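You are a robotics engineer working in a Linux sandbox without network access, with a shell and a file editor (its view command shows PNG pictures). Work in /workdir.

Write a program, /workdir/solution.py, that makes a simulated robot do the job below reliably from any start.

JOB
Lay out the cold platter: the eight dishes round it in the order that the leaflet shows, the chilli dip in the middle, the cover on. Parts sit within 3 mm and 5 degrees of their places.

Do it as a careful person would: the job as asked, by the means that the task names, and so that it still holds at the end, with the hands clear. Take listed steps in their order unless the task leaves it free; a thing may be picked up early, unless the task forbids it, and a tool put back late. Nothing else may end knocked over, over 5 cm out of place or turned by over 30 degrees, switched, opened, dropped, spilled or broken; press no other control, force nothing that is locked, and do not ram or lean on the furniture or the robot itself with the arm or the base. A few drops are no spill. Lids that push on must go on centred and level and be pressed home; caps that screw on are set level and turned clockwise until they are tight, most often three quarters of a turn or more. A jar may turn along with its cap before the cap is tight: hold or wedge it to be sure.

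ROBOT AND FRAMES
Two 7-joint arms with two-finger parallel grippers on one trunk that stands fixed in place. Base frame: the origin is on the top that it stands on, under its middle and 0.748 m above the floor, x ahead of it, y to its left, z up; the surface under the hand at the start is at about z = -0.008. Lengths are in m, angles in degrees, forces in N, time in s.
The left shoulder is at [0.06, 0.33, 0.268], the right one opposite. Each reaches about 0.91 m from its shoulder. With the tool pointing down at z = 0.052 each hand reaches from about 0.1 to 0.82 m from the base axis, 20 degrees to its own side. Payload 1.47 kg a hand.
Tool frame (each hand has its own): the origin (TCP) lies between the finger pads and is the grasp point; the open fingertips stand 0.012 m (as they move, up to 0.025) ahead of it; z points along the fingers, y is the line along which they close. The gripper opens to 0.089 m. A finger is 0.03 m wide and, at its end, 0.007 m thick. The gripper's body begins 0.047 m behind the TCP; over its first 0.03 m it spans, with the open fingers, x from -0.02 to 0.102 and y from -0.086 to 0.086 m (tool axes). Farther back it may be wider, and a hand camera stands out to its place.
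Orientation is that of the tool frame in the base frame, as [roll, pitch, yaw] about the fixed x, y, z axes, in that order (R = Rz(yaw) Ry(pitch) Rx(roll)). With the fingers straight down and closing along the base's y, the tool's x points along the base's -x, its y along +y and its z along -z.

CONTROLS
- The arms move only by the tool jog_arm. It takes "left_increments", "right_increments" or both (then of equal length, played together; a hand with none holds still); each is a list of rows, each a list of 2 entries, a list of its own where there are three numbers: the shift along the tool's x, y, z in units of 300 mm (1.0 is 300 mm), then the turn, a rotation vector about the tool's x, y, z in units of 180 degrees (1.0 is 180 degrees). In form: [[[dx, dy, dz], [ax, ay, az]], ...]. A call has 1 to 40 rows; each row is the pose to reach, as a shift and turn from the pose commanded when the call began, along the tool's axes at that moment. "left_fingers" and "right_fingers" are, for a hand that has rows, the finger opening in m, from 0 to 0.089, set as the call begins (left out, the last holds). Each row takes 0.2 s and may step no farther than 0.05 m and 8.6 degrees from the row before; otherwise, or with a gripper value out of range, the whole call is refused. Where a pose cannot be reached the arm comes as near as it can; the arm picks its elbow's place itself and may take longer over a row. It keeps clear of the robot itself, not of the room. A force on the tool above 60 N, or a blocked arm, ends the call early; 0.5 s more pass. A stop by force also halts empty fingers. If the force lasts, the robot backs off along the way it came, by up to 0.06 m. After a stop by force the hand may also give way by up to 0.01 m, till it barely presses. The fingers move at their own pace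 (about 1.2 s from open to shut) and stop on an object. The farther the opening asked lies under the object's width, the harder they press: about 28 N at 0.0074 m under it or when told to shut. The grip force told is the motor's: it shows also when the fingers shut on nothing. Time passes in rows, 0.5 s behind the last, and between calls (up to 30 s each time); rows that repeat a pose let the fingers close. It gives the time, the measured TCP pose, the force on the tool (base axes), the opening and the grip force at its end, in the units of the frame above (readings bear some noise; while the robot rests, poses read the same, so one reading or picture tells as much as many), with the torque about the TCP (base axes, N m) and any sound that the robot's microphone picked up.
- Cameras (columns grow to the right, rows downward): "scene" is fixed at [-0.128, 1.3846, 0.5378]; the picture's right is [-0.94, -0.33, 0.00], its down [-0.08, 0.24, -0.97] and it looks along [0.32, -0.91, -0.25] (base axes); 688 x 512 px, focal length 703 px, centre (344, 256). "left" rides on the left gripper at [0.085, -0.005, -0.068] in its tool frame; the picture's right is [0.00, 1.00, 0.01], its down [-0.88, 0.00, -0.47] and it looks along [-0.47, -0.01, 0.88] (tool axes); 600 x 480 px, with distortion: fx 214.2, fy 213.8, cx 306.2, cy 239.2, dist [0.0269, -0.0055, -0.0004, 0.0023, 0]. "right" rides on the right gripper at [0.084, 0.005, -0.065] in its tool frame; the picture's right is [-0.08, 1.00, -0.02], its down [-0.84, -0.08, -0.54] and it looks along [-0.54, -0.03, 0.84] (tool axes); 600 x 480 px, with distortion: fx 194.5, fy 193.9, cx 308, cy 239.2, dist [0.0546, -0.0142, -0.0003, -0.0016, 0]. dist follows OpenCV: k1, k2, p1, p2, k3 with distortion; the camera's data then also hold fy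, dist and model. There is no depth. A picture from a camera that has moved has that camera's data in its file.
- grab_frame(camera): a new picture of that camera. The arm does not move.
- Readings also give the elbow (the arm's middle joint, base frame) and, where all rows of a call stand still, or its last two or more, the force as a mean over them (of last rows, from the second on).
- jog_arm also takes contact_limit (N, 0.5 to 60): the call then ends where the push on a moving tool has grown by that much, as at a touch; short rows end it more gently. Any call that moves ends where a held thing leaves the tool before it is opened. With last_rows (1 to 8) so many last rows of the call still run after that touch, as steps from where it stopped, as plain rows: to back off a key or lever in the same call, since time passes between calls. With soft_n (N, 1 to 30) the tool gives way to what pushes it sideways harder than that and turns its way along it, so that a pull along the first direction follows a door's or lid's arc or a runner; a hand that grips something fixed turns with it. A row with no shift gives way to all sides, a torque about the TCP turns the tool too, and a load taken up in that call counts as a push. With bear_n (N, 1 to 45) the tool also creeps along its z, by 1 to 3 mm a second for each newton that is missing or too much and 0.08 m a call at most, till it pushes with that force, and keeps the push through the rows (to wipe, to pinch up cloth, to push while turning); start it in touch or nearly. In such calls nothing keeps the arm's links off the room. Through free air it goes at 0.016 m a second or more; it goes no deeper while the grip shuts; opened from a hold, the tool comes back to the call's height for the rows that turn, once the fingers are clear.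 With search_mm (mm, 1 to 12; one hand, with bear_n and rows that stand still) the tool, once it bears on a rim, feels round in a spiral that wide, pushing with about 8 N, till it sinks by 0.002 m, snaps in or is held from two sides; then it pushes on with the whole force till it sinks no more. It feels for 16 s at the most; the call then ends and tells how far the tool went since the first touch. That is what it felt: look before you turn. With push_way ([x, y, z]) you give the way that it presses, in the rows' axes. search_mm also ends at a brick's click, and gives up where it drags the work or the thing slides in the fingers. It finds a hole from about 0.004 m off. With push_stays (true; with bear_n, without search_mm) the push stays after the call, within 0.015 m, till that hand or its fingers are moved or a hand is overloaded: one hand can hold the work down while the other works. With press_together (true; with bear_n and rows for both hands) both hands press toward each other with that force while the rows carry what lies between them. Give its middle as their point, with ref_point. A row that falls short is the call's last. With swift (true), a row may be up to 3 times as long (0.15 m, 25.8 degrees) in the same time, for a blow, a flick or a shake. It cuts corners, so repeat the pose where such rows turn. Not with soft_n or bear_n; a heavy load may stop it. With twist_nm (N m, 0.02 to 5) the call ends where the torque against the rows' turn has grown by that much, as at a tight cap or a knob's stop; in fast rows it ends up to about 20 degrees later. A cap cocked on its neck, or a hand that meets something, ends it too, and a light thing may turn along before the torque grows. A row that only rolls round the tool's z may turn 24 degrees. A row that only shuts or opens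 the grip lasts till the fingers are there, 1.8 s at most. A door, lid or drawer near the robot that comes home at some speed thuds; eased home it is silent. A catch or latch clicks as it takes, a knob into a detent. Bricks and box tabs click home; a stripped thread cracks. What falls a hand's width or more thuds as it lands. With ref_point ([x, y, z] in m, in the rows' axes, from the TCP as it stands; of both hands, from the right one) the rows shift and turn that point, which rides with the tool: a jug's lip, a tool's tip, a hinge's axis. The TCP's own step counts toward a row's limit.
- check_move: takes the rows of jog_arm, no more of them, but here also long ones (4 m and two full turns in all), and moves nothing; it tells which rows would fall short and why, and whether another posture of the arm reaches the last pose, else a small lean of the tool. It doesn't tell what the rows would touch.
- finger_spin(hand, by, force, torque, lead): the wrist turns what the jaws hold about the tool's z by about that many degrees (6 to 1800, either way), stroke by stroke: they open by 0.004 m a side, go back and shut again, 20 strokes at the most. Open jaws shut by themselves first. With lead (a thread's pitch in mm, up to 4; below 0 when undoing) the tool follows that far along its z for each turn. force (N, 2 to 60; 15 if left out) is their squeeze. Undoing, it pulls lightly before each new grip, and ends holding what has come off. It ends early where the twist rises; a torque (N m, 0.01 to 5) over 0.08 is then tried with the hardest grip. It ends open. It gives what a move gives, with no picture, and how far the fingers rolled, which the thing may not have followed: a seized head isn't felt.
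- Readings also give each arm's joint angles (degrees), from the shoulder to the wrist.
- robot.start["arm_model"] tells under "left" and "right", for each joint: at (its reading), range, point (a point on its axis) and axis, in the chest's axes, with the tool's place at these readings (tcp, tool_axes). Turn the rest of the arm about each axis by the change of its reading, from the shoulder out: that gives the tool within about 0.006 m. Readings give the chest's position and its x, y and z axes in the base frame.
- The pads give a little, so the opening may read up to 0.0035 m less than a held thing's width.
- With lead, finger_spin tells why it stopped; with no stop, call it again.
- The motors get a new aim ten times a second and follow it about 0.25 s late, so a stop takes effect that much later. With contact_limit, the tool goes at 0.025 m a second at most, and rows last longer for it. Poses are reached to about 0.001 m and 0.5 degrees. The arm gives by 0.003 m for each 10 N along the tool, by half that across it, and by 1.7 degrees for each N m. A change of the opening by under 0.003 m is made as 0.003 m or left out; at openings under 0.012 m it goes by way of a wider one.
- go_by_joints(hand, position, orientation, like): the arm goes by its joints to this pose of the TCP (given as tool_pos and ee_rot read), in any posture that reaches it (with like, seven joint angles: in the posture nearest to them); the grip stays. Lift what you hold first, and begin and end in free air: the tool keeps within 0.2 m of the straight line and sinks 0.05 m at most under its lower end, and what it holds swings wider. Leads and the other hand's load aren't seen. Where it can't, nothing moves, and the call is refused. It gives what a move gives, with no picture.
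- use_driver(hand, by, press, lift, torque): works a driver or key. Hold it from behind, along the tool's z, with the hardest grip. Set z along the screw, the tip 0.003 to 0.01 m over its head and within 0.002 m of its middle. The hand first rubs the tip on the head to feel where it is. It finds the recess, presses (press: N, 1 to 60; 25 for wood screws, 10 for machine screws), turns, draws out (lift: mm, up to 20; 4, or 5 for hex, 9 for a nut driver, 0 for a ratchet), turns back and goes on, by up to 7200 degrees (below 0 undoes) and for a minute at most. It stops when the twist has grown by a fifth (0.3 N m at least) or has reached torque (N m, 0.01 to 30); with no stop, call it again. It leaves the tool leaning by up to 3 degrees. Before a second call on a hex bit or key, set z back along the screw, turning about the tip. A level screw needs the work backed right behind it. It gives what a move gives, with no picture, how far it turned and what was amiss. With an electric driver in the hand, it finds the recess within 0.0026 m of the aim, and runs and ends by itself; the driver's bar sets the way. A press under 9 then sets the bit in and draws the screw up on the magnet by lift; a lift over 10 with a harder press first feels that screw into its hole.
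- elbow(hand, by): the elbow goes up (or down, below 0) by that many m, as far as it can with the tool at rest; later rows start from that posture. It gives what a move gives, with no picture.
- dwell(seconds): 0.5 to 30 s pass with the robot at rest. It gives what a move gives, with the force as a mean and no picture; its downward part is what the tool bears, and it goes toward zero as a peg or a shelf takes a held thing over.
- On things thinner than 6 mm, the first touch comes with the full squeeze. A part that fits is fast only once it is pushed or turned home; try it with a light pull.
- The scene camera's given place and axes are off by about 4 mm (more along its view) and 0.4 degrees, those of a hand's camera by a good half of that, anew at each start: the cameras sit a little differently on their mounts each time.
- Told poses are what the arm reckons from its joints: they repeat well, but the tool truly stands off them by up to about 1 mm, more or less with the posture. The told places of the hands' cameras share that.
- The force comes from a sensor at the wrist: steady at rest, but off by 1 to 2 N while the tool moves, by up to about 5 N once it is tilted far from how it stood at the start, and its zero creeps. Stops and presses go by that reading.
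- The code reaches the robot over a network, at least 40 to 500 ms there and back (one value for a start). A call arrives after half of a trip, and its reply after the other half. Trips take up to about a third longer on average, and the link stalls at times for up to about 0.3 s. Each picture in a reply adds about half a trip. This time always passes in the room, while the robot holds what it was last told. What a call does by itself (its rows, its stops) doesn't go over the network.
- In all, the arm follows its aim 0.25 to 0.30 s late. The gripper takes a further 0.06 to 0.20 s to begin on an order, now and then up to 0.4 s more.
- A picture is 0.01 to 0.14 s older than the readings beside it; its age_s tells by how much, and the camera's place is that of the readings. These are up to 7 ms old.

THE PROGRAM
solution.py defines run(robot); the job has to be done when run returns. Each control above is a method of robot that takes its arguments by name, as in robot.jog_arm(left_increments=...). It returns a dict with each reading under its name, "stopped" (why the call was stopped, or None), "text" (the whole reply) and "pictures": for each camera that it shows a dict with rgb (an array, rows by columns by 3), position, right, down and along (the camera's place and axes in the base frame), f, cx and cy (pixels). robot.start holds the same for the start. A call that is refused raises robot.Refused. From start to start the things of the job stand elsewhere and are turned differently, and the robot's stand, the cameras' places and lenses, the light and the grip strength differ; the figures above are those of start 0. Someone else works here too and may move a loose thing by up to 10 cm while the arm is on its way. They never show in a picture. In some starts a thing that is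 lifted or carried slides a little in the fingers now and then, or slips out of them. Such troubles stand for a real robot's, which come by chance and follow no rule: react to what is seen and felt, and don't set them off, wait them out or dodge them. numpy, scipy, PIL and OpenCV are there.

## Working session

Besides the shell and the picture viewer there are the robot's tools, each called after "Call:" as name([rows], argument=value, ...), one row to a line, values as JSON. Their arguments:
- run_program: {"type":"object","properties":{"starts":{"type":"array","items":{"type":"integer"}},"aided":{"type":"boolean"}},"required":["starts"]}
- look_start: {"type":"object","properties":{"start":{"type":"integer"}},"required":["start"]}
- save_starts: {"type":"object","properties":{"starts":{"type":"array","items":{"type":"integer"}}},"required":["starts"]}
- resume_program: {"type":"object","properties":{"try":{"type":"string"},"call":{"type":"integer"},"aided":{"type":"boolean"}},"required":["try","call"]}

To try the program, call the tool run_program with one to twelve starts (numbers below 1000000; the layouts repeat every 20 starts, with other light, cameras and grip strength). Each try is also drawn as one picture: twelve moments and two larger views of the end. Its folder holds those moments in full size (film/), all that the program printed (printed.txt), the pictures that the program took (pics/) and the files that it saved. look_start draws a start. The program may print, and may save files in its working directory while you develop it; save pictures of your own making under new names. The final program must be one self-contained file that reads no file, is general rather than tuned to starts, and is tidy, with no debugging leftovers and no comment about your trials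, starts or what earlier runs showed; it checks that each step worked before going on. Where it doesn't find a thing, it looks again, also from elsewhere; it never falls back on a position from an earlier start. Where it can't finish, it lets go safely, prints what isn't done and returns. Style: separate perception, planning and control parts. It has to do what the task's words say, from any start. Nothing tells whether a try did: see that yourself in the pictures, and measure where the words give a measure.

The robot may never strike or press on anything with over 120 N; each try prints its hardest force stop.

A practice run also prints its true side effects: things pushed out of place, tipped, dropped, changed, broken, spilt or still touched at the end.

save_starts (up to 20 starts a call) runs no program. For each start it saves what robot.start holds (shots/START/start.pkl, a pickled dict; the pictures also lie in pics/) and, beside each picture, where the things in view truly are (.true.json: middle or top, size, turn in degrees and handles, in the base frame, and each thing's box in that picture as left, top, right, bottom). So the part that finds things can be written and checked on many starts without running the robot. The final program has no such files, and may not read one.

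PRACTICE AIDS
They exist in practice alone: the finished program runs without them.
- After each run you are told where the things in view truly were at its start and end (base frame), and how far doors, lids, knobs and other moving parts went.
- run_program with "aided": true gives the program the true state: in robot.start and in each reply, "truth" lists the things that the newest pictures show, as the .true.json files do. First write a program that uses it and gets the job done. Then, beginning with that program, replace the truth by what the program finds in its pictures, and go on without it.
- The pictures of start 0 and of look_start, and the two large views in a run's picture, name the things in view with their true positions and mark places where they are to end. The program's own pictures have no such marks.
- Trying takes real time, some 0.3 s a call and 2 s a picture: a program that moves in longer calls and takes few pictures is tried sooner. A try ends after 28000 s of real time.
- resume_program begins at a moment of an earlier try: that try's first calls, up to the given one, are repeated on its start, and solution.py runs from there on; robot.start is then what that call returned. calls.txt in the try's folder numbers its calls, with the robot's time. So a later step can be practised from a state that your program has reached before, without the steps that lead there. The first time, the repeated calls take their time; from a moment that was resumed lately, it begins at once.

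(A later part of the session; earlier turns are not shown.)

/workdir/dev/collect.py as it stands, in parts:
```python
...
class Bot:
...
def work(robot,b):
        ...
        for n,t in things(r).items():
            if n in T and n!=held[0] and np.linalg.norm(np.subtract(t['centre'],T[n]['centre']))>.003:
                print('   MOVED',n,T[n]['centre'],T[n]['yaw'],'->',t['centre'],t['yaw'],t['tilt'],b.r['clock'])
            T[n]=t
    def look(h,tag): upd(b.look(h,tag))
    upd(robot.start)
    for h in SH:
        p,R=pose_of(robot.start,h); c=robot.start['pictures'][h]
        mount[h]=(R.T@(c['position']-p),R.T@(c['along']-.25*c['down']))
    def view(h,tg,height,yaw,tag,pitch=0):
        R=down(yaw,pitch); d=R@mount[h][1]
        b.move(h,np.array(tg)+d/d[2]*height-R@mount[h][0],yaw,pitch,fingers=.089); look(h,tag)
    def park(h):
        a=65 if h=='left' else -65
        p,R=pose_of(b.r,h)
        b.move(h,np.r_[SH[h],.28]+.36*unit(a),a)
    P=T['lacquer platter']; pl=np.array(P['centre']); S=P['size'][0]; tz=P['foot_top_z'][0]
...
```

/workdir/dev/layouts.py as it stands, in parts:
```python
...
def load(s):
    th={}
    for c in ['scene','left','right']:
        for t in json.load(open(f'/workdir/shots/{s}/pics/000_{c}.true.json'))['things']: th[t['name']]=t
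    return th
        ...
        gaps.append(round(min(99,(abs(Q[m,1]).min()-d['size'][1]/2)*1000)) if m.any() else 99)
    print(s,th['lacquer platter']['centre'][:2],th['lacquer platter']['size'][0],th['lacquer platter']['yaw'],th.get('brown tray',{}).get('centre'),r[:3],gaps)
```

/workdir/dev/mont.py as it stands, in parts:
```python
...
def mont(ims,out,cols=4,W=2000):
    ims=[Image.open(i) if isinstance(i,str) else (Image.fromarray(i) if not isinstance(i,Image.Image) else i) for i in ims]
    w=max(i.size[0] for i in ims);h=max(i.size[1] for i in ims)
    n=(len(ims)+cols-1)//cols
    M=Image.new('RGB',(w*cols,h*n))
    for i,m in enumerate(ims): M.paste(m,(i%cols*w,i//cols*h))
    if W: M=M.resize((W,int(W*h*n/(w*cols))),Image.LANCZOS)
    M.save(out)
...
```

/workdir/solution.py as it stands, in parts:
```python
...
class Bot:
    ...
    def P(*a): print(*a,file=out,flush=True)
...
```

View /tmp/m.png

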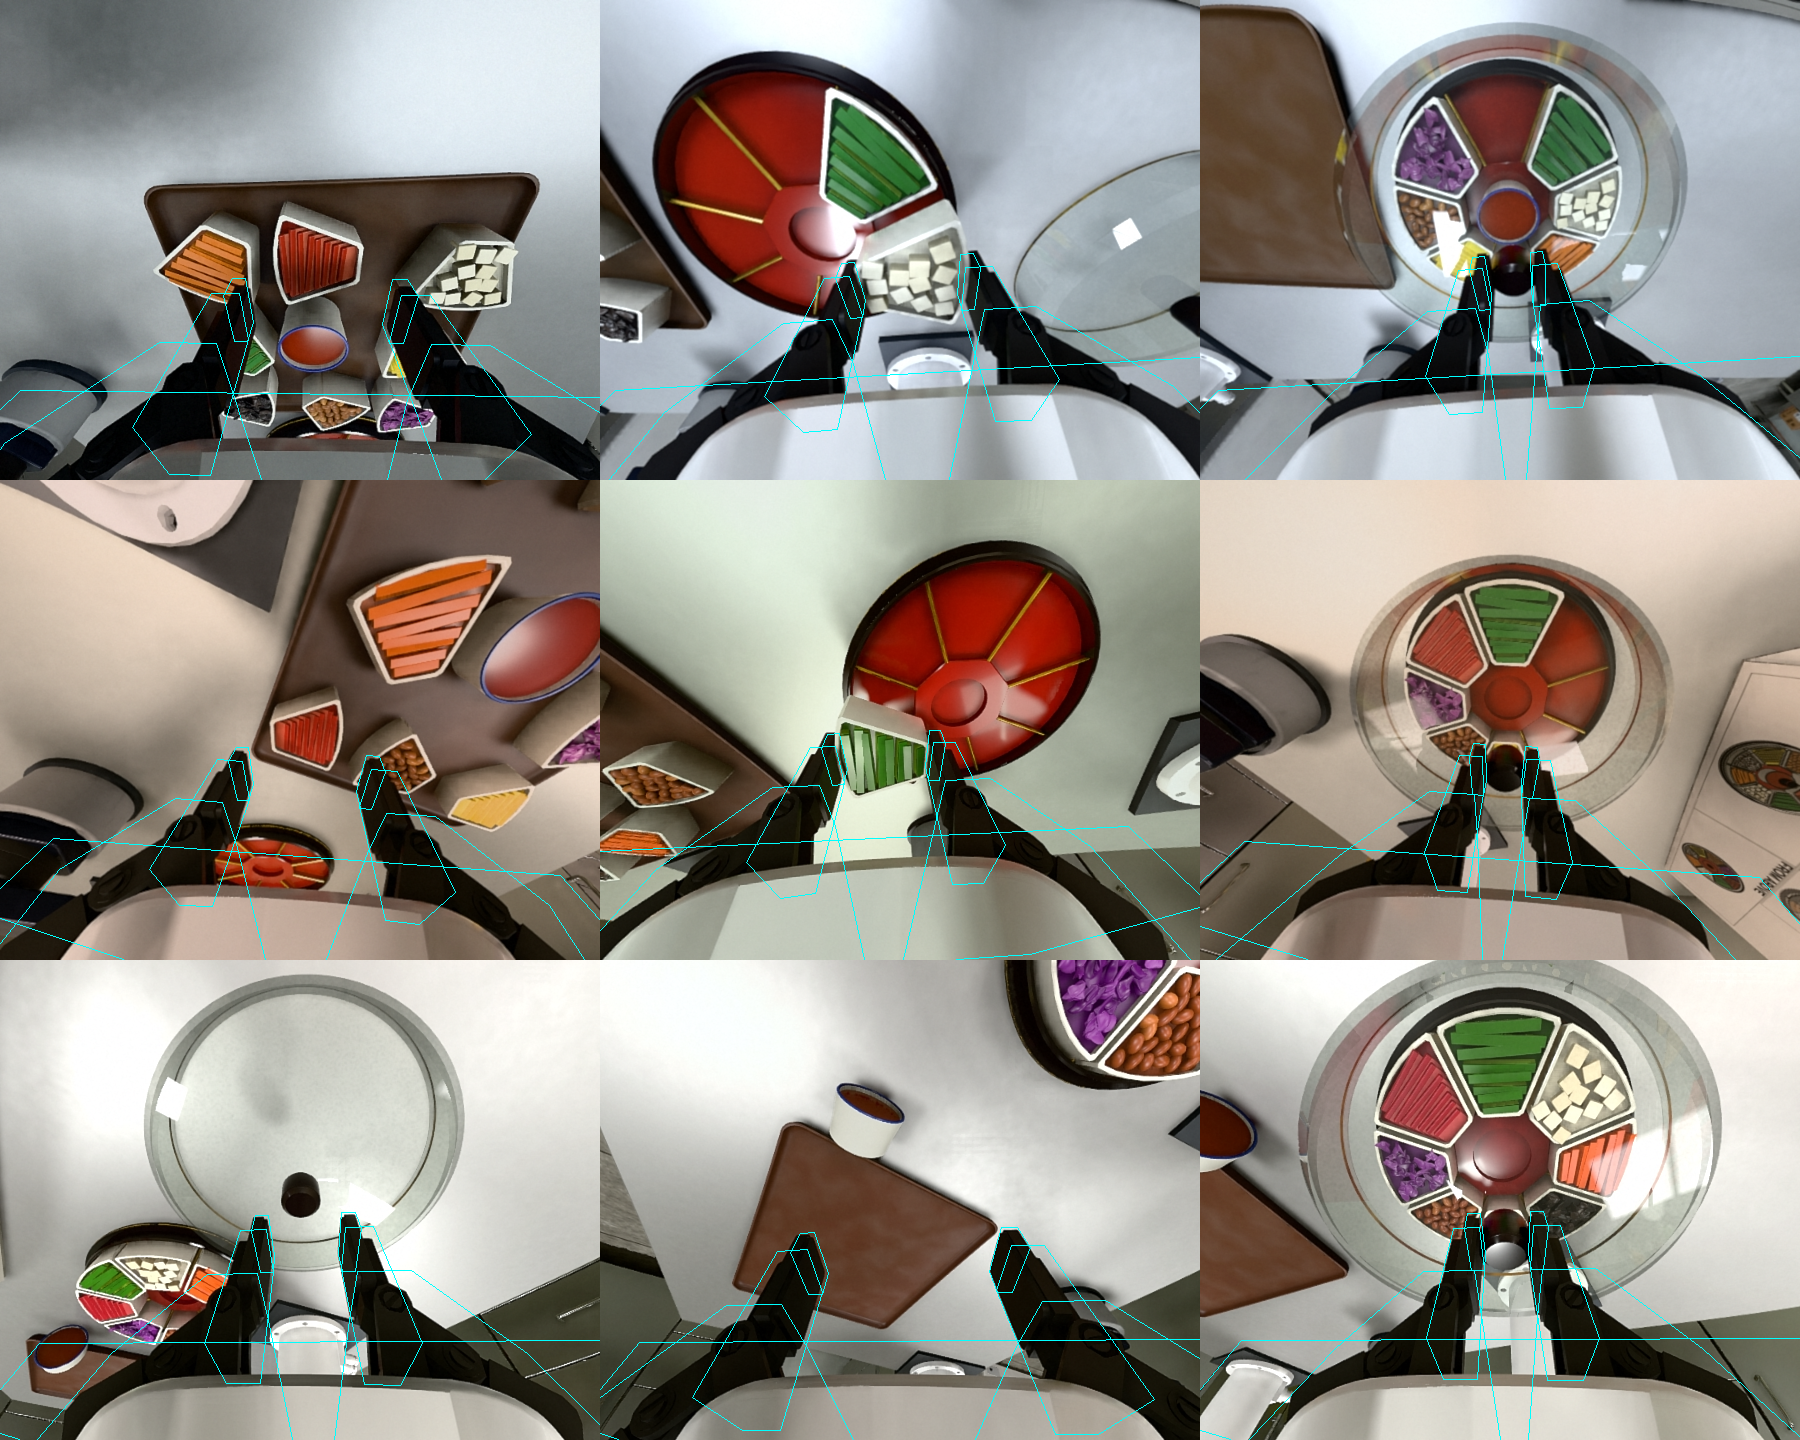

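```bash
cd /workdir; mkdir -p src; cat > src/a_geometry.py <<'E'
"""Lay out the cold platter: eight dishes as on the leaflet, the dip, the cover.

The file has five parts: geometry, shapes, perception, planning and control,
followed by the job itself. A pose is a 4 x 4 matrix in the base frame; lengths
are in metres and angles in degrees.
"""
import itertools
from dataclasses import dataclass, field

import cv2
import numpy as np
from scipy.optimize import least_squares, linear_sum_assignment
from scipy.spatial.transform import Rotation

# =============================================================================
# Geometry
# =============================================================================

UP = np.array([0.0, 0.0, 1.0])


def wrap(angle):
    return (angle + 180.0) % 360.0 - 180.0


def unit(vectors):
    return vectors / np.maximum(np.linalg.norm(vectors, axis=-1, keepdims=True), 1e-12)


def heading(angle):
    """Level unit vector(s) at the given azimuth."""
    angle = np.radians(angle)
    return np.stack([np.cos(angle), np.sin(angle), np.zeros_like(angle)], axis=-1)


def azimuth(vector):
    return float(np.degrees(np.arctan2(vector[1], vector[0])))


def make_pose(position=(0, 0, 0), turn=(0, 0, 0)):
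    """Pose from a position and a rotation vector."""
    pose = np.eye(4)
    pose[:3, :3] = cv2.Rodrigues(np.radians(np.array(turn, float)))[0]
    pose[:3, 3] = position
    return pose


def level_pose(position, yaw):
    return make_pose(position, (0, 0, yaw))


def inverse(pose):
    return np.linalg.inv(pose)


def apply(pose, points):
    return np.asarray(points) @ pose[:3, :3].T + pose[:3, 3]


def shifted(pose, shift):
    return make_pose(shift) @ pose


def at_height(pose, z):
    return shifted(pose, UP * (z - pose[2, 3]))


def turned_about(pose, point, turn):
    return make_pose(point, turn) @ make_pose(-np.asarray(point)) @ pose


def turn_of(pose):
    return Rotation.from_matrix(pose[:3, :3]).as_rotvec(degrees=True)


def yaw_of(pose):
    """Turn about the vertical of a pose whose z axis points roughly up."""
    return azimuth((pose[0, 0] + pose[1, 1], pose[1, 0] - pose[0, 1]))


def tilt_of(pose):
    return float(np.degrees(np.arccos(np.clip(pose[2, 2], -1.0, 1.0))))


def level_distance(a, b):
    return float(np.linalg.norm(a[:2, 3] - b[:2, 3]))


def grid(*axes):
    """All combinations of the axes' values, one to a row."""
    return np.stack(np.meshgrid(*axes, indexing="ij"), axis=-1).reshape(-1, len(axes)).astype(float)


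def circle(radius, z, count):
    return heading(np.arange(count) * 360.0 / count) * radius + UP * z


E
cat > src/c1_view.py <<'E'
# =============================================================================
# Perception: pictures, and fitting a shape's lines to them
# =============================================================================

CHANNELS = {
    "white": lambda rgb: rgb.min(axis=2),
    "dark": lambda rgb: -rgb.min(axis=2),
    "gold": lambda rgb: rgb[..., 1] - rgb[..., 2],
    "blue": lambda rgb: rgb[..., 2] - 0.75 * rgb[..., 1] - 0.25 * rgb[..., 0],
}
PROFILE_STEP = 0.5      # pixels between the samples across a line
THINNEST_LINE = 1.1     # blur leaves no line with a half width under this many pixels


class View:
    """A hand camera's picture, with the tool's pose and the part that the gripper hides."""

    def __init__(self, picture, mount, opening, correction):
        rgb = cv2.GaussianBlur(np.asarray(picture["rgb"], np.float32), (0, 0), 0.6)
        bright = rgb.min(axis=2) >= np.percentile(rgb.min(axis=2), 75)
        self.rgb = rgb / np.maximum(np.median(rgb[bright], axis=0), 1.0).astype(np.float32)
        self.size = np.array(rgb.shape[1::-1])
        self.focal = np.array([picture["f"], picture.get("fy", picture["f"])])
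        self.centre = np.array([picture["cx"], picture["cy"]])
        self.distortion = picture.get("dist", np.zeros(5))
        self.told = self.camera_pose(picture)
        self.tool = self.told @ inverse(mount)
        self.opening = opening
        self._channels = {}
        self.correct(correction)

    @staticmethod
    def camera_pose(picture):
        pose = make_pose(picture["position"])
        axes = np.column_stack([picture["right"], picture["down"], picture["along"]])
        pose[:3, :3] = Rotation.from_matrix(axes).as_matrix()
        return pose

    def correct(self, correction):
        """Take the camera's true place on its mount into account."""
        self.pose = self.told @ correction
        self.eye = self.pose[:3, 3]
        self.gripper = self.silhouette([apply(self.tool, part) for part in gripper_parts(self.opening)])

    def project(self, points, pose=None):
        pose = self.pose if pose is None else pose
        local = (points - pose[:3, 3]) @ pose[:3, :3]
        depth = np.maximum(local[..., 2], 1e-3)
        x, y = local[..., 0] / depth, local[..., 1] / depth
        k1, k2, p1, p2, k3 = self.distortion
        r2 = x * x + y * y
        corner = np.sum((self.size / 2 / self.focal) ** 2)
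        inside, r2 = r2 < corner, np.minimum(r2, corner)
        gain = 1 + r2 * (k1 + r2 * (k2 + r2 * k3))
        u = x * gain + inside * (2 * p1 * x * y + p2 * (r2 + 2 * x * x))
        v = y * gain + inside * (2 * p2 * x * y + p1 * (r2 + 2 * y * y))
        return np.stack([u, v], axis=-1) * self.focal + self.centre

    def silhouette(self, bodies):
        """Mask of the pixels that convex bodies, given by their points, cover."""
        mask = np.zeros(self.size[::-1], np.uint8)
        for points in bodies:
            pixels = np.clip(self.project(points), -5000, 5000).round().astype(np.int32)
            cv2.fillConvexPoly(mask, cv2.convexHull(pixels), 1)
        return cv2.dilate(mask, np.ones((3, 3), np.uint8))

    def shows(self, pixels, hidden=None):
        """Which pixels lie in the picture and outside a mask (the gripper's if none is given)."""
        hidden = self.gripper if hidden is None else hidden
        inside = np.all((pixels >= 2) & (pixels < self.size - 3), axis=-1)
        index = np.clip(pixels, 0, self.size - 1).round().astype(int)
        return inside & (hidden[index[..., 1], index[..., 0]] == 0)

    def channel(self, name):
        if name not in self._channels:
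            self._channels[name] = np.ascontiguousarray(CHANNELS[name](self.rgb))
        return self._channels[name]

    def pixels_per_metre(self, point):
        return self.focal[0] / max((point - self.eye) @ self.pose[:3, 2], 0.05)


def sample(image, pixels):
    """An image's values at a two-dimensional array of pixels."""
    return cv2.remap(image, pixels.astype(np.float32), None, cv2.INTER_LINEAR, borderMode=cv2.BORDER_REPLICATE)


@dataclass
class Edges:
    """Places on a shape where a view should show an edge, and the edge strength across each."""
    view: View
    points: np.ndarray      # in the shape's frame
    pixels: np.ndarray
    normals: np.ndarray
    weights: np.ndarray
    strength: np.ndarray    # one row for each place, centred on it

    def offsets(self, pose, camera=None):
        """How far along their normals the places lie with the shape at a pose."""
        return np.sum((self.view.project(apply(pose, self.points), camera) - self.pixels) * self.normals, axis=1)

    def peaks(self, around, window):
        """Offset and strength of the strongest edge near each given offset."""
        count = self.strength.shape[1]
        offsets = (np.arange(count) - count // 2) * PROFILE_STEP
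        before, here, after = self.strength[:, :-2], self.strength[:, 1:-1], self.strength[:, 2:]
        near = np.abs(offsets[1:-1] - np.reshape(around, (-1, 1))) <= window
        heights = np.where(near & (here > before) & (here >= after), np.maximum(here, 0), 0)
        at = np.arange(len(here)), heights.argmax(axis=1)
        bend = np.minimum(before[at] - 2 * here[at] + after[at], -1e-6)
        fraction = np.clip((before[at] - after[at]) / (2 * bend), -1, 1)
        return offsets[1:-1][at[1]] + fraction * PROFILE_STEP, heights[at]


def probe(view, line, pose, reach, hidden=None):
    """Measure the edges of a line up to reach pixels aside; None if it is out of sight."""
    points = apply(pose, line.points)
    across, along = line.across @ pose[:3, :3].T, line.along @ pose[:3, :3].T
    pixels = view.project(points)
    seen = view.shows(pixels, hidden)
    if seen.sum() < 2:
        return None
    normals = unit(view.project(points + 1e-4 * along) - pixels)[:, ::-1] * (1, -1)
    stretch = np.sum((view.project(points + 1e-4 * across) - pixels) * normals, axis=1) / 1e-4
    normals *= np.where(stretch < 0, -1, 1)[:, None]
    half = np.maximum(np.abs(stretch) * line.width / 2, THINNEST_LINE) * (line.width > 0)
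    # Where a rim's wall is in sight, the edge between the two is faint.
    facing = np.clip(np.sum(unit(view.eye - points) * across, axis=1) / 0.3, -1, 1) * line.walled
    steps = np.arange(-int(reach / PROFILE_STEP) - 2, int(reach / PROFILE_STEP) + 3) * PROFILE_STEP
    sides = (1, -1) if line.width else (1,)
    strength, weights = [], []
    for side in sides:
        offsets = side * half[seen, None] + steps
        profile = sample(view.channel(line.channel), pixels[seen, None] + offsets[..., None] * normals[seen, None])
        fall = side * (profile[:, :-4] - profile[:, 4:])
        strength.append(np.maximum(fall / (np.abs(fall) + line.contrast), -0.2))
        weights.append(1 - 0.6 * side * facing[seen])
    repeated = (np.tile(values[seen], (len(sides), 1)) for values in (line.points, pixels, normals))
    return Edges(view, *repeated, np.concatenate(weights), np.vstack(strength))


@dataclass
class Fit:
    pose: np.ndarray
    score: float    # mean edge strength on the lines in sight, up to 1
    seen: float     # share of the lines that is in sight


def best_step(strength, weights, slopes):
    """The step, in units of the search's spread, that puts the most places on edges."""
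    random = np.random.default_rng(0)
    rows, middle = np.arange(len(strength)), strength.shape[1] // 2
    best = np.zeros((1, slopes.shape[1]))
    for width in (1.0, 0.4, 0.15):
        slack = int(0.3 * width * np.median(np.linalg.norm(slopes, axis=1)) / PROFILE_STEP)
        widened = cv2.dilate(strength, np.ones((1, 2 * slack + 1), np.uint8))
        steps = np.repeat(best, 600 // len(best), axis=0)
        steps = np.vstack([best, steps + random.uniform(-width, width, steps.shape)])
        columns = np.clip((steps @ slopes.T / PROFILE_STEP).round().astype(int) + middle, 0, 2 * middle)
        scores = widened[rows, columns] @ weights / weights.sum() - 0.01 * np.sum(steps ** 2, axis=1)
        best = np.vstack([steps[np.argsort(-scores)[:11]], np.zeros(slopes.shape[1])])
    return best[0]


def fit_pose(views, lines_in, pose, pivot, spread, axes=np.eye(3)):
    """Move a pose so that a shape's lines lie on the edges in the views.

    lines_in(view, pose) gives (line, hidden mask) pairs. spread holds how far the pose may be off: three
    shifts along and three turns about the axes, the turns round the point pivot of the shape.
    """
    spread = np.array(spread, float)
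    free = np.flatnonzero(spread)

    def moved(start, step):
        change = np.zeros(6)
        change[free] = step * spread[free]
        return shifted(turned_about(start, apply(start, pivot), axes @ change[3:]), axes @ change[:3])

    fit = Fit(pose, 0.0, 0.0)
    for share in (1.0, 0.3, 0.0, 0.0):
        scale = max(view.pixels_per_metre(apply(pose, pivot)) for view in views)
        reach = 4 + 1.5 * share * scale * (spread[:3].max() + 0.04 * np.radians(spread[3:].max()))
        pairs = [(view, line, hidden) for view in views for line, hidden in lines_in(view, pose)]
        found = [probe(view, line, pose, reach, hidden) for view, line, hidden in pairs]
        found = [edges for edges in found if edges]
        if sum(len(edges.points) for edges in found) < 16:
            return Fit(pose, 0.0, 0.0)
        nudged = [moved(pose, 1e-3 * step) for step in np.eye(len(free))]
        slopes = [np.column_stack([edges.offsets(other) for other in nudged]) / 1e-3 for edges in found]
        all_slopes = np.vstack(slopes)
        weights = np.concatenate([edges.weights for edges in found])
        step = np.zeros(len(free))
        if share:
            strength = np.vstack([edges.strength for edges in found])
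            step = share * best_step(strength, weights, share * all_slopes)
        offsets, heights = np.hstack([edges.peaks(slope @ step, 2.0) for edges, slope in zip(found, slopes)])
        for _ in range(4):
            trust = weights * heights ** 2 / (1 + ((all_slopes @ step - offsets) / 0.6) ** 2)
            weighted = all_slopes.T * trust
            step = np.linalg.solve(weighted @ all_slopes + 0.5 * np.eye(len(free)), weighted @ offsets)
        pose = moved(pose, step)
        agreement = heights * np.exp(-0.5 * ((all_slopes @ step - offsets) / 0.8) ** 2)
        expected = sum(len(line.points) * (2 if line.width else 1) for _, line, _ in pairs)
        fit = Fit(pose, float(np.average(agreement, weights=weights)), len(weights) / expected)
    return fit


E
cat > dev/shapes0.py <<'E'
@dataclass
class Line:
    points: np.ndarray
    across: np.ndarray
    along: np.ndarray
    channel: str
    width: float = 0.0
    contrast: float = 0.08
    walled: bool = False
def ring_line(radius,z,count,*a,**k):
    out=circle(1,0,count); return Line(circle(radius,z,count),out,np.cross(UP,out),*a,**k)
def tip_reach(w): return .012+np.sqrt(.055**2-(.035465-(.0889-w)/2)**2)-.042039
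def gripper_parts(opening):
    tip,y=tip_reach(opening),opening/2
    side=[grid((-.016,.016),(y,y+.007),(tip,tip-.012)),grid((-.016,.016),(y,y+.013),(tip-.011,tip-.06)),
      np.vstack([grid((-.017,.017),(y,y+.017),(tip-.04,)),grid((-.017,.017),(y,y+.035),(tip-.065,)),grid((-.017,.017),(.02,.07),(-.075,))])]
    return side+[p*(1,-1,1) for p in side]+[grid((-.035,.035),(-.06,.06),(-.052,-.07))]
E
cat > dev/data.py <<'E'
import pickle,glob
def things(r): return {x['name']:x for x in r['truth']}
def truth_pose(t): return level_pose([t['centre'][0],t['centre'][1],(t['centre'][2]+sum(t['foot_top_z']))/3-t['size'][2]/2],t['yaw'])
def tool_of(r,h):
    T=make_pose(r[h+'_tool_pos']); T[:3,:3]=Rotation.from_euler('xyz',r[h+'_ee_rot'],degrees=True).as_matrix(); return T
class Run:
    def __init__(s,d):
        s.log=pickle.load(open(d+'/log.pkl','rb')); st=s.log[0][1]; s.name=d.split('_')[-1]
        s.mount={h:inverse(tool_of(st,h))@View.camera_pose(st['pictures'][h]) for h in ('left','right')}
        s.corr={h:np.eye(4) for h in s.mount}
        T=things(st); s.scale=(T['lacquer platter']['size'][0]/.225+T['platter cover']['size'][0]/.2202)/2
        t=T['lacquer platter']; s.table=(t['centre'][2]+sum(t['foot_top_z']))/3-.01*s.scale
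        try: s.corr,s.scale,s.table=pickle.load(open(d+'/cal.pkl','rb'))
        except FileNotFoundError: pass
    def views(s,tag,hand=None):
        out=[]
        for t,r in s.log:
            if t==tag:
                h,p=list(r['pictures'].items())[0]
                if hand in (None,h):
                    v=View(p,s.mount[h],r[h+'_gripper_width'],s.corr[h]); v.truth=things(r); v.hand=h; v.raw=p['rgb']; out.append(v)
        return out
RUNS=sorted(glob.glob('/workdir/runs/005_*'))
E
cat > /tmp/cal.py <<'E'
for f in ['src/a_geometry.py','dev/shapes0.py','src/c1_view.py','dev/data.py']: exec(open('/workdir/'+f).read())
np.set_printoptions(precision=2,suppress=True,linewidth=200)
def plines(s,view,pose,G=(.0125,.1065,.0195,.1125,.007)):
    a=np.repeat(22.5+45*np.arange(8),10); r=np.tile(np.linspace(.05,.094,10),8)
    ribs=Line((heading(a)*r[:,None]+UP*G[0])*s,heading(a+90),heading(a),'gold',.003*s,.05)
    rings=[ring_line(G[1]*s,G[2]*s,90,'dark'),ring_line(G[3]*s,G[4]*s,90,'dark')]
    eye=apply(inverse(pose),view.eye)
    key=[(np.sum((l.points-eye)*l.across,1))/(eye[2]-l.points[:,2]) for l in rings]
    best=np.argmax(key,0); out=[ribs]
    for i,l in enumerate(rings):
        m=(best==i)&(key[1]>0); out.append(Line(l.points[m],l.across[m],l.along[m],'dark'))
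    return out
for d in RUNS:
    R=Run(d)
    for h in ('left','right'):
        V=R.views('calib',h); V=[v for v in V if v.truth['lacquer platter']['centre']==V[-1].truth['lacquer platter']['centre']]
        T=at_height(truth_pose(V[-1].truth['lacquer platter']),R.table); M=[];sc=[]
        for v in V:
            f=fit_pose([v],lambda v,p:[(l,None) for l in plines(R.scale,v,p)],T,np.zeros(3),[.006,.006,.006,1,1,2]); sc.append(f.score)
            for k,l in enumerate(plines(R.scale,v,f.pose)):
                e=probe(v,l,f.pose,4)
                if e: M.append((k,e,*e.peaks(0,2)))
        def res(x):
            C=make_pose(x[:3]/1000,x[3:6]); P=shifted(T,[x[6]/1000,x[7]/1000,0])@level_pose([0,0,0],x[8]); o=[]
            for k,e,off,ht in M:
                S=np.eye(4); S[2,3]=x[9+k]/1000
                if k: S[0,0]=S[1,1]=1+x[11+k]/110
                o.append((e.offsets(P@S,e.view.told@C)-off)*ht)
            return np.concatenate(o+[x[:3]/2*2,x[3:6]/.25*2,x[9:]*.1])
        r=least_squares(res,np.zeros(14),loss='soft_l1',f_scale=.3)
        x=r.x; print(R.name,h[0],'dt',R.mount[h][:3,:3]@x[:3],'dr',x[3:6],'P',x[6:9],'z',x[9:12],'r',x[12:],'rms',round(np.std(r.fun),2),np.round(min(sc),2))
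E
time python3 /tmp/cal.py
```

```text
start0 l dt [ 2.59 -2.02 -1.92] dr [-0.08  0.19 -0.12] P [0.6  1.52 0.62] z [ 1.5  -2.    1.04] r [ 0.39 -0.33] rms 0.36 0.71
start0 r dt [-1.51 -3.27 -4.25] dr [-0.09  0.15  0.02] P [0.06 0.27 0.15] z [ 2.67 -2.49  2.17] r [ 1.04 -0.72] rms 0.42 0.61
start12 l dt [-0.3   0.15  2.15] dr [-0.12  0.24 -0.04] P [-0.   -0.42 -0.39] z [ 2.25 -0.86  1.02] r [-0.34 -0.15] rms 0.43 0.66
start12 r dt [-0.6   0.73 -0.14] dr [ 0.05  0.13 -0.06] P [ 1.25 -0.06 -0.18] z [ 0.93 -2.67 -0.09] r [1.34 0.53] rms 0.47 0.65
start18 l dt [-0.51 -0.58  3.09] dr [ 0.02 -0.01 -0.1 ] P [-0.04  0.56 -0.42] z [ 1.75 -3.29  0.32] r [-0.34 -1.52] rms 0.55 0.52
start18 r dt [ 2.5  -1.19 -2.56] dr [-0.43 -0.15  0.09] P [-0.33  0.06 -0.55] z [ 1.02 -2.53 -0.41] r [ 0.4 -0.1] rms 0.45 0.61
start2 l dt [ 1.57 -1.08  0.02] dr [-0.03  0.08 -0.  ] P [-0.43  0.01  0.35] z [ 2.85 -0.21  1.99] r [1.65 0.82] rms 0.47 0.62
start2 r dt [-3.98  2.17 -0.9 ] dr [ 0.07 -0.04  0.04] P [-0.69 -0.12  0.18] z [ 3.24 -0.92  2.24] r [ 0.93 -0.12] rms 0.47 0.63
start4 l dt [-0.63  2.37 -0.23] dr [-0.08 -0.07 -0.02] P [ 0.88  0.47 -0.16] z [ 1.66 -1.2  -0.01] r [-0.35  0.15] rms 0.38 0.67
start4 r dt [ 2.14 -2.99 -0.  ] dr [-0.05  0.09  0.02] P [-0.28 -0.26 -0.03] z [ 0.77 -2.62  0.62] r [-0.86 -0.88] rms 0.43 0.65
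start5 l dt [-0.8   1.95 -1.28] dr [-0.2  -0.01 -0.06] P [-0.53 -0.4  -0.02] z [ 0.68 -3.37 -0.1 ] r [ 0.46 -0.42] rms 0.44 0.62
start5 r dt [-0.59 -1.03  1.53] dr [-0.1   0.28  0.02] P [-0.58 -0.29  0.16] z [ 0.82 -3.02 -0.69] r [-0.44 -0.67] rms 0.64 0.58
start6 l dt [ 2.54 -0.09 -0.09] dr [-0.13  0.21 -0.01] P [ 0.07 -0.49  0.34] z [ 2.91 -0.33  1.69] r [-0.27 -0.19] rms 0.42 0.68
start6 r dt [-0.76  2.2   0.31] dr [ 0.07 -0.2  -0.01] P [ 0.12 -0.52  0.07] z [ 1.59 -0.88  1.87] r [0.99 0.24] rms 0.42 0.68
start9 l dt [ 3.31  0.81 -0.71] dr [-0.11  0.14 -0.06] P [ 0.32  0.42 -0.37] z [ 3.4  -0.52  3.08] r [ 0.7  -0.39] rms 0.44 0.57
start9 r dt [  5.33   1.18 -10.1 ] dr [-0.19  0.14  0.18] P [ 0.18  0.46 -0.49] z [ 1.97 -0.83  0.85] r [2.3  1.56] rms 0.53 0.65
real	0m6.579s
user	0m11.785s
sys	0m0.268s
```

```bash
cd /workdir; grep -h touch runs/005_start{0,6,9}/printed.txt; python3 - <<'E'
s=open('/tmp/cal.py').read()
s=s.replace("G=(.0125,.1065,.0195,.1125,.007)","G=(.0144,.1069,.0178,.1123,.008)").replace("x[9:]*.1]","x[9:]*[5,.1,.1,.1,.1]]").replace("x[:3]/2*2","x[:3]/[2,2,5]*2")
s+="\n        R.corr[h]=make_pose(x[:3]/1000,x[3:6])\n    pickle.dump((R.corr,R.scale,R.table),open(d+'/cal.pkl','wb'))\n"
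open('/tmp/cal2.py','w').write(s)
E
rm -f runs/005_*/cal.pkl; python3 /tmp/cal2.py | sed 's/.*P \[/P [/'; cat > /tmp/avg.py <<'E'
for f in ['src/a_geometry.py','dev/shapes0.py','src/c1_view.py','dev/data.py']: exec(open('/workdir/'+f).read())
import sys; sys.path.insert(0,'dev'); from mont import mont
def rect(v,T,s,z,half,n=500):
    a=(np.arange(n)-(n-1)/2)*2*half/n; X,Y=np.meshgrid(a,-a)
    return sample(v.rgb,v.project(apply(T,np.stack([X,Y,X*0+z],-1)*s)))
D=[];P=[];LF=[];TR=[]
for d in RUNS:
    R=Run(d)
    for v in R.views('tray'):
        for n,t in v.truth.items():
            T=at_height(truth_pose(t),R.table+.0036)
            if 'dish' in n and 'tofu' not in n: D.append(rect(v,T,R.scale,.0296,.05))
            if 'dip' in n: P.append(rect(v,T,R.scale,.036,.05))
    v=R.views('leaflet')[0]; LF.append(v.raw)
u8=lambda a:np.clip(a*190,0,255).astype(np.uint8)
A=np.median(D,0);B=np.median(P,0)
W=A.min(2); mm=lambda i:(i-249.5)*.2
def ridge(p,lo,hi):
    g=np.gradient(p[lo:hi]); return np.round([mm(lo+g.argmax()),mm(lo+g.argmin())],1)
print('arc',-ridge(W[:,240:260].mean(1),80,150),'flat',-ridge(W[:,240:260].mean(1),350,420))
for row in (170,250,350): print('y',-mm(row),ridge(W[row],40,230),ridge(W[row],270,460))
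for col in (130,370): print('x',mm(col),-ridge(W[:,col],80,170))
Bl=CHANNELS['blue'](B); print('pot',ridge(Bl[250],80,150),ridge(Bl[250],350,420),ridge(Bl[:,250],80,150),ridge(Bl[:,250],350,420))
mont([u8(A),u8(B)]+LF[:6],'/tmp/m.png',4,1800)
E
python3 /tmp/avg.py
```

```text
touch right 0.014979266645097137 [0.3, -0.1, 0.3]
touch left 0.01351187534074931 [-0.4, 0.4, 0.9]
touch right 0.015222390515073441 [0.2, 0.0, 0.2]
touch left 0.015128640515073438 [-0.1, 0.7, 1.6]
touch right 0.015840039928366627 [0.2, 0.2, 0.4]
touch left 0.016034005445608006 [0.6, 0.3, 2.1]
P [0.6  1.51 0.6 ] z [-0.03 -0.03  0.1 ] r [-1.03 -0.67] rms 0.37 0.71
P [0.05 0.25 0.15] z [ 0.01 -0.59  0.36] r [-0.64 -0.87] rms 0.37 0.63
P [-0.01 -0.38 -0.32] z [-0.02  0.98 -0.52] r [-1.58 -0.13] rms 0.4 0.69
P [ 1.23 -0.   -0.2 ] z [-0.15 -0.52 -1.01] r [-1.26 -0.54] rms 0.36 0.67
P [-0.02  0.56 -0.39] z [ 0.   -0.57 -0.47] r [-1.96 -1.58] rms 0.53 0.53
P [-0.35  0.07 -0.49] z [-0.08  0.38 -1.74] r [-1.69 -0.13] rms 0.44 0.64
P [-0.49  0.02  0.36] z [0.37 0.79 0.8 ] r [-0.79 -0.21] rms 0.35 0.65
P [-0.68 -0.15  0.19] z [0.84 0.47 0.68] r [-1.26 -0.82] rms 0.45 0.65
P [ 0.9   0.47 -0.15] z [-0.01  0.86 -1.23] r [-1.4   0.13] rms 0.38 0.68
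P [-0.29 -0.25 -0.04] z [-0.39 -0.31 -1.45] r [-1.52 -0.33] rms 0.43 0.64
P [-0.52 -0.38  0.09] z [-0.09 -0.24 -0.53] r [-0.93 -0.24] rms 0.36 0.65
P [-0.6  -0.22  0.13] z [-0.08 -0.6  -1.13] r [-1.71 -0.85] rms 0.37 0.62
P [ 0.06 -0.5   0.33] z [0.11 1.34 0.37] r [-1.16 -0.25] rms 0.42 0.7
P [ 0.12 -0.52  0.09] z [-0.02  1.02  0.44] r [-2.09 -0.98] rms 0.42 0.67
P [ 0.28  0.39 -0.42] z [0.07 0.51 1.07] r [-0.87 -0.77] rms 0.43 0.58
P [ 0.17  0.46 -0.43] z [ 0.    0.71 -0.34] r [-1.37 -0.21] rms 0.37 0.7
arc [29.3 26.5] flat [-26.3 -29.7]
y 15.9 [-35.5 -30.5] [31.5 35.1]
y -0.1 [-27.7 -24.7] [24.7 28.3]
y -20.1 [-19.3 -16.5] [15.7 20.3]
x -23.900000000000002 [26.3 23.7]
x 24.1 [26.5 23.7]
pot [-29.1 -24.9] [24.9 29.3] [-28.5 -24.9] [25.9 29.9]
```

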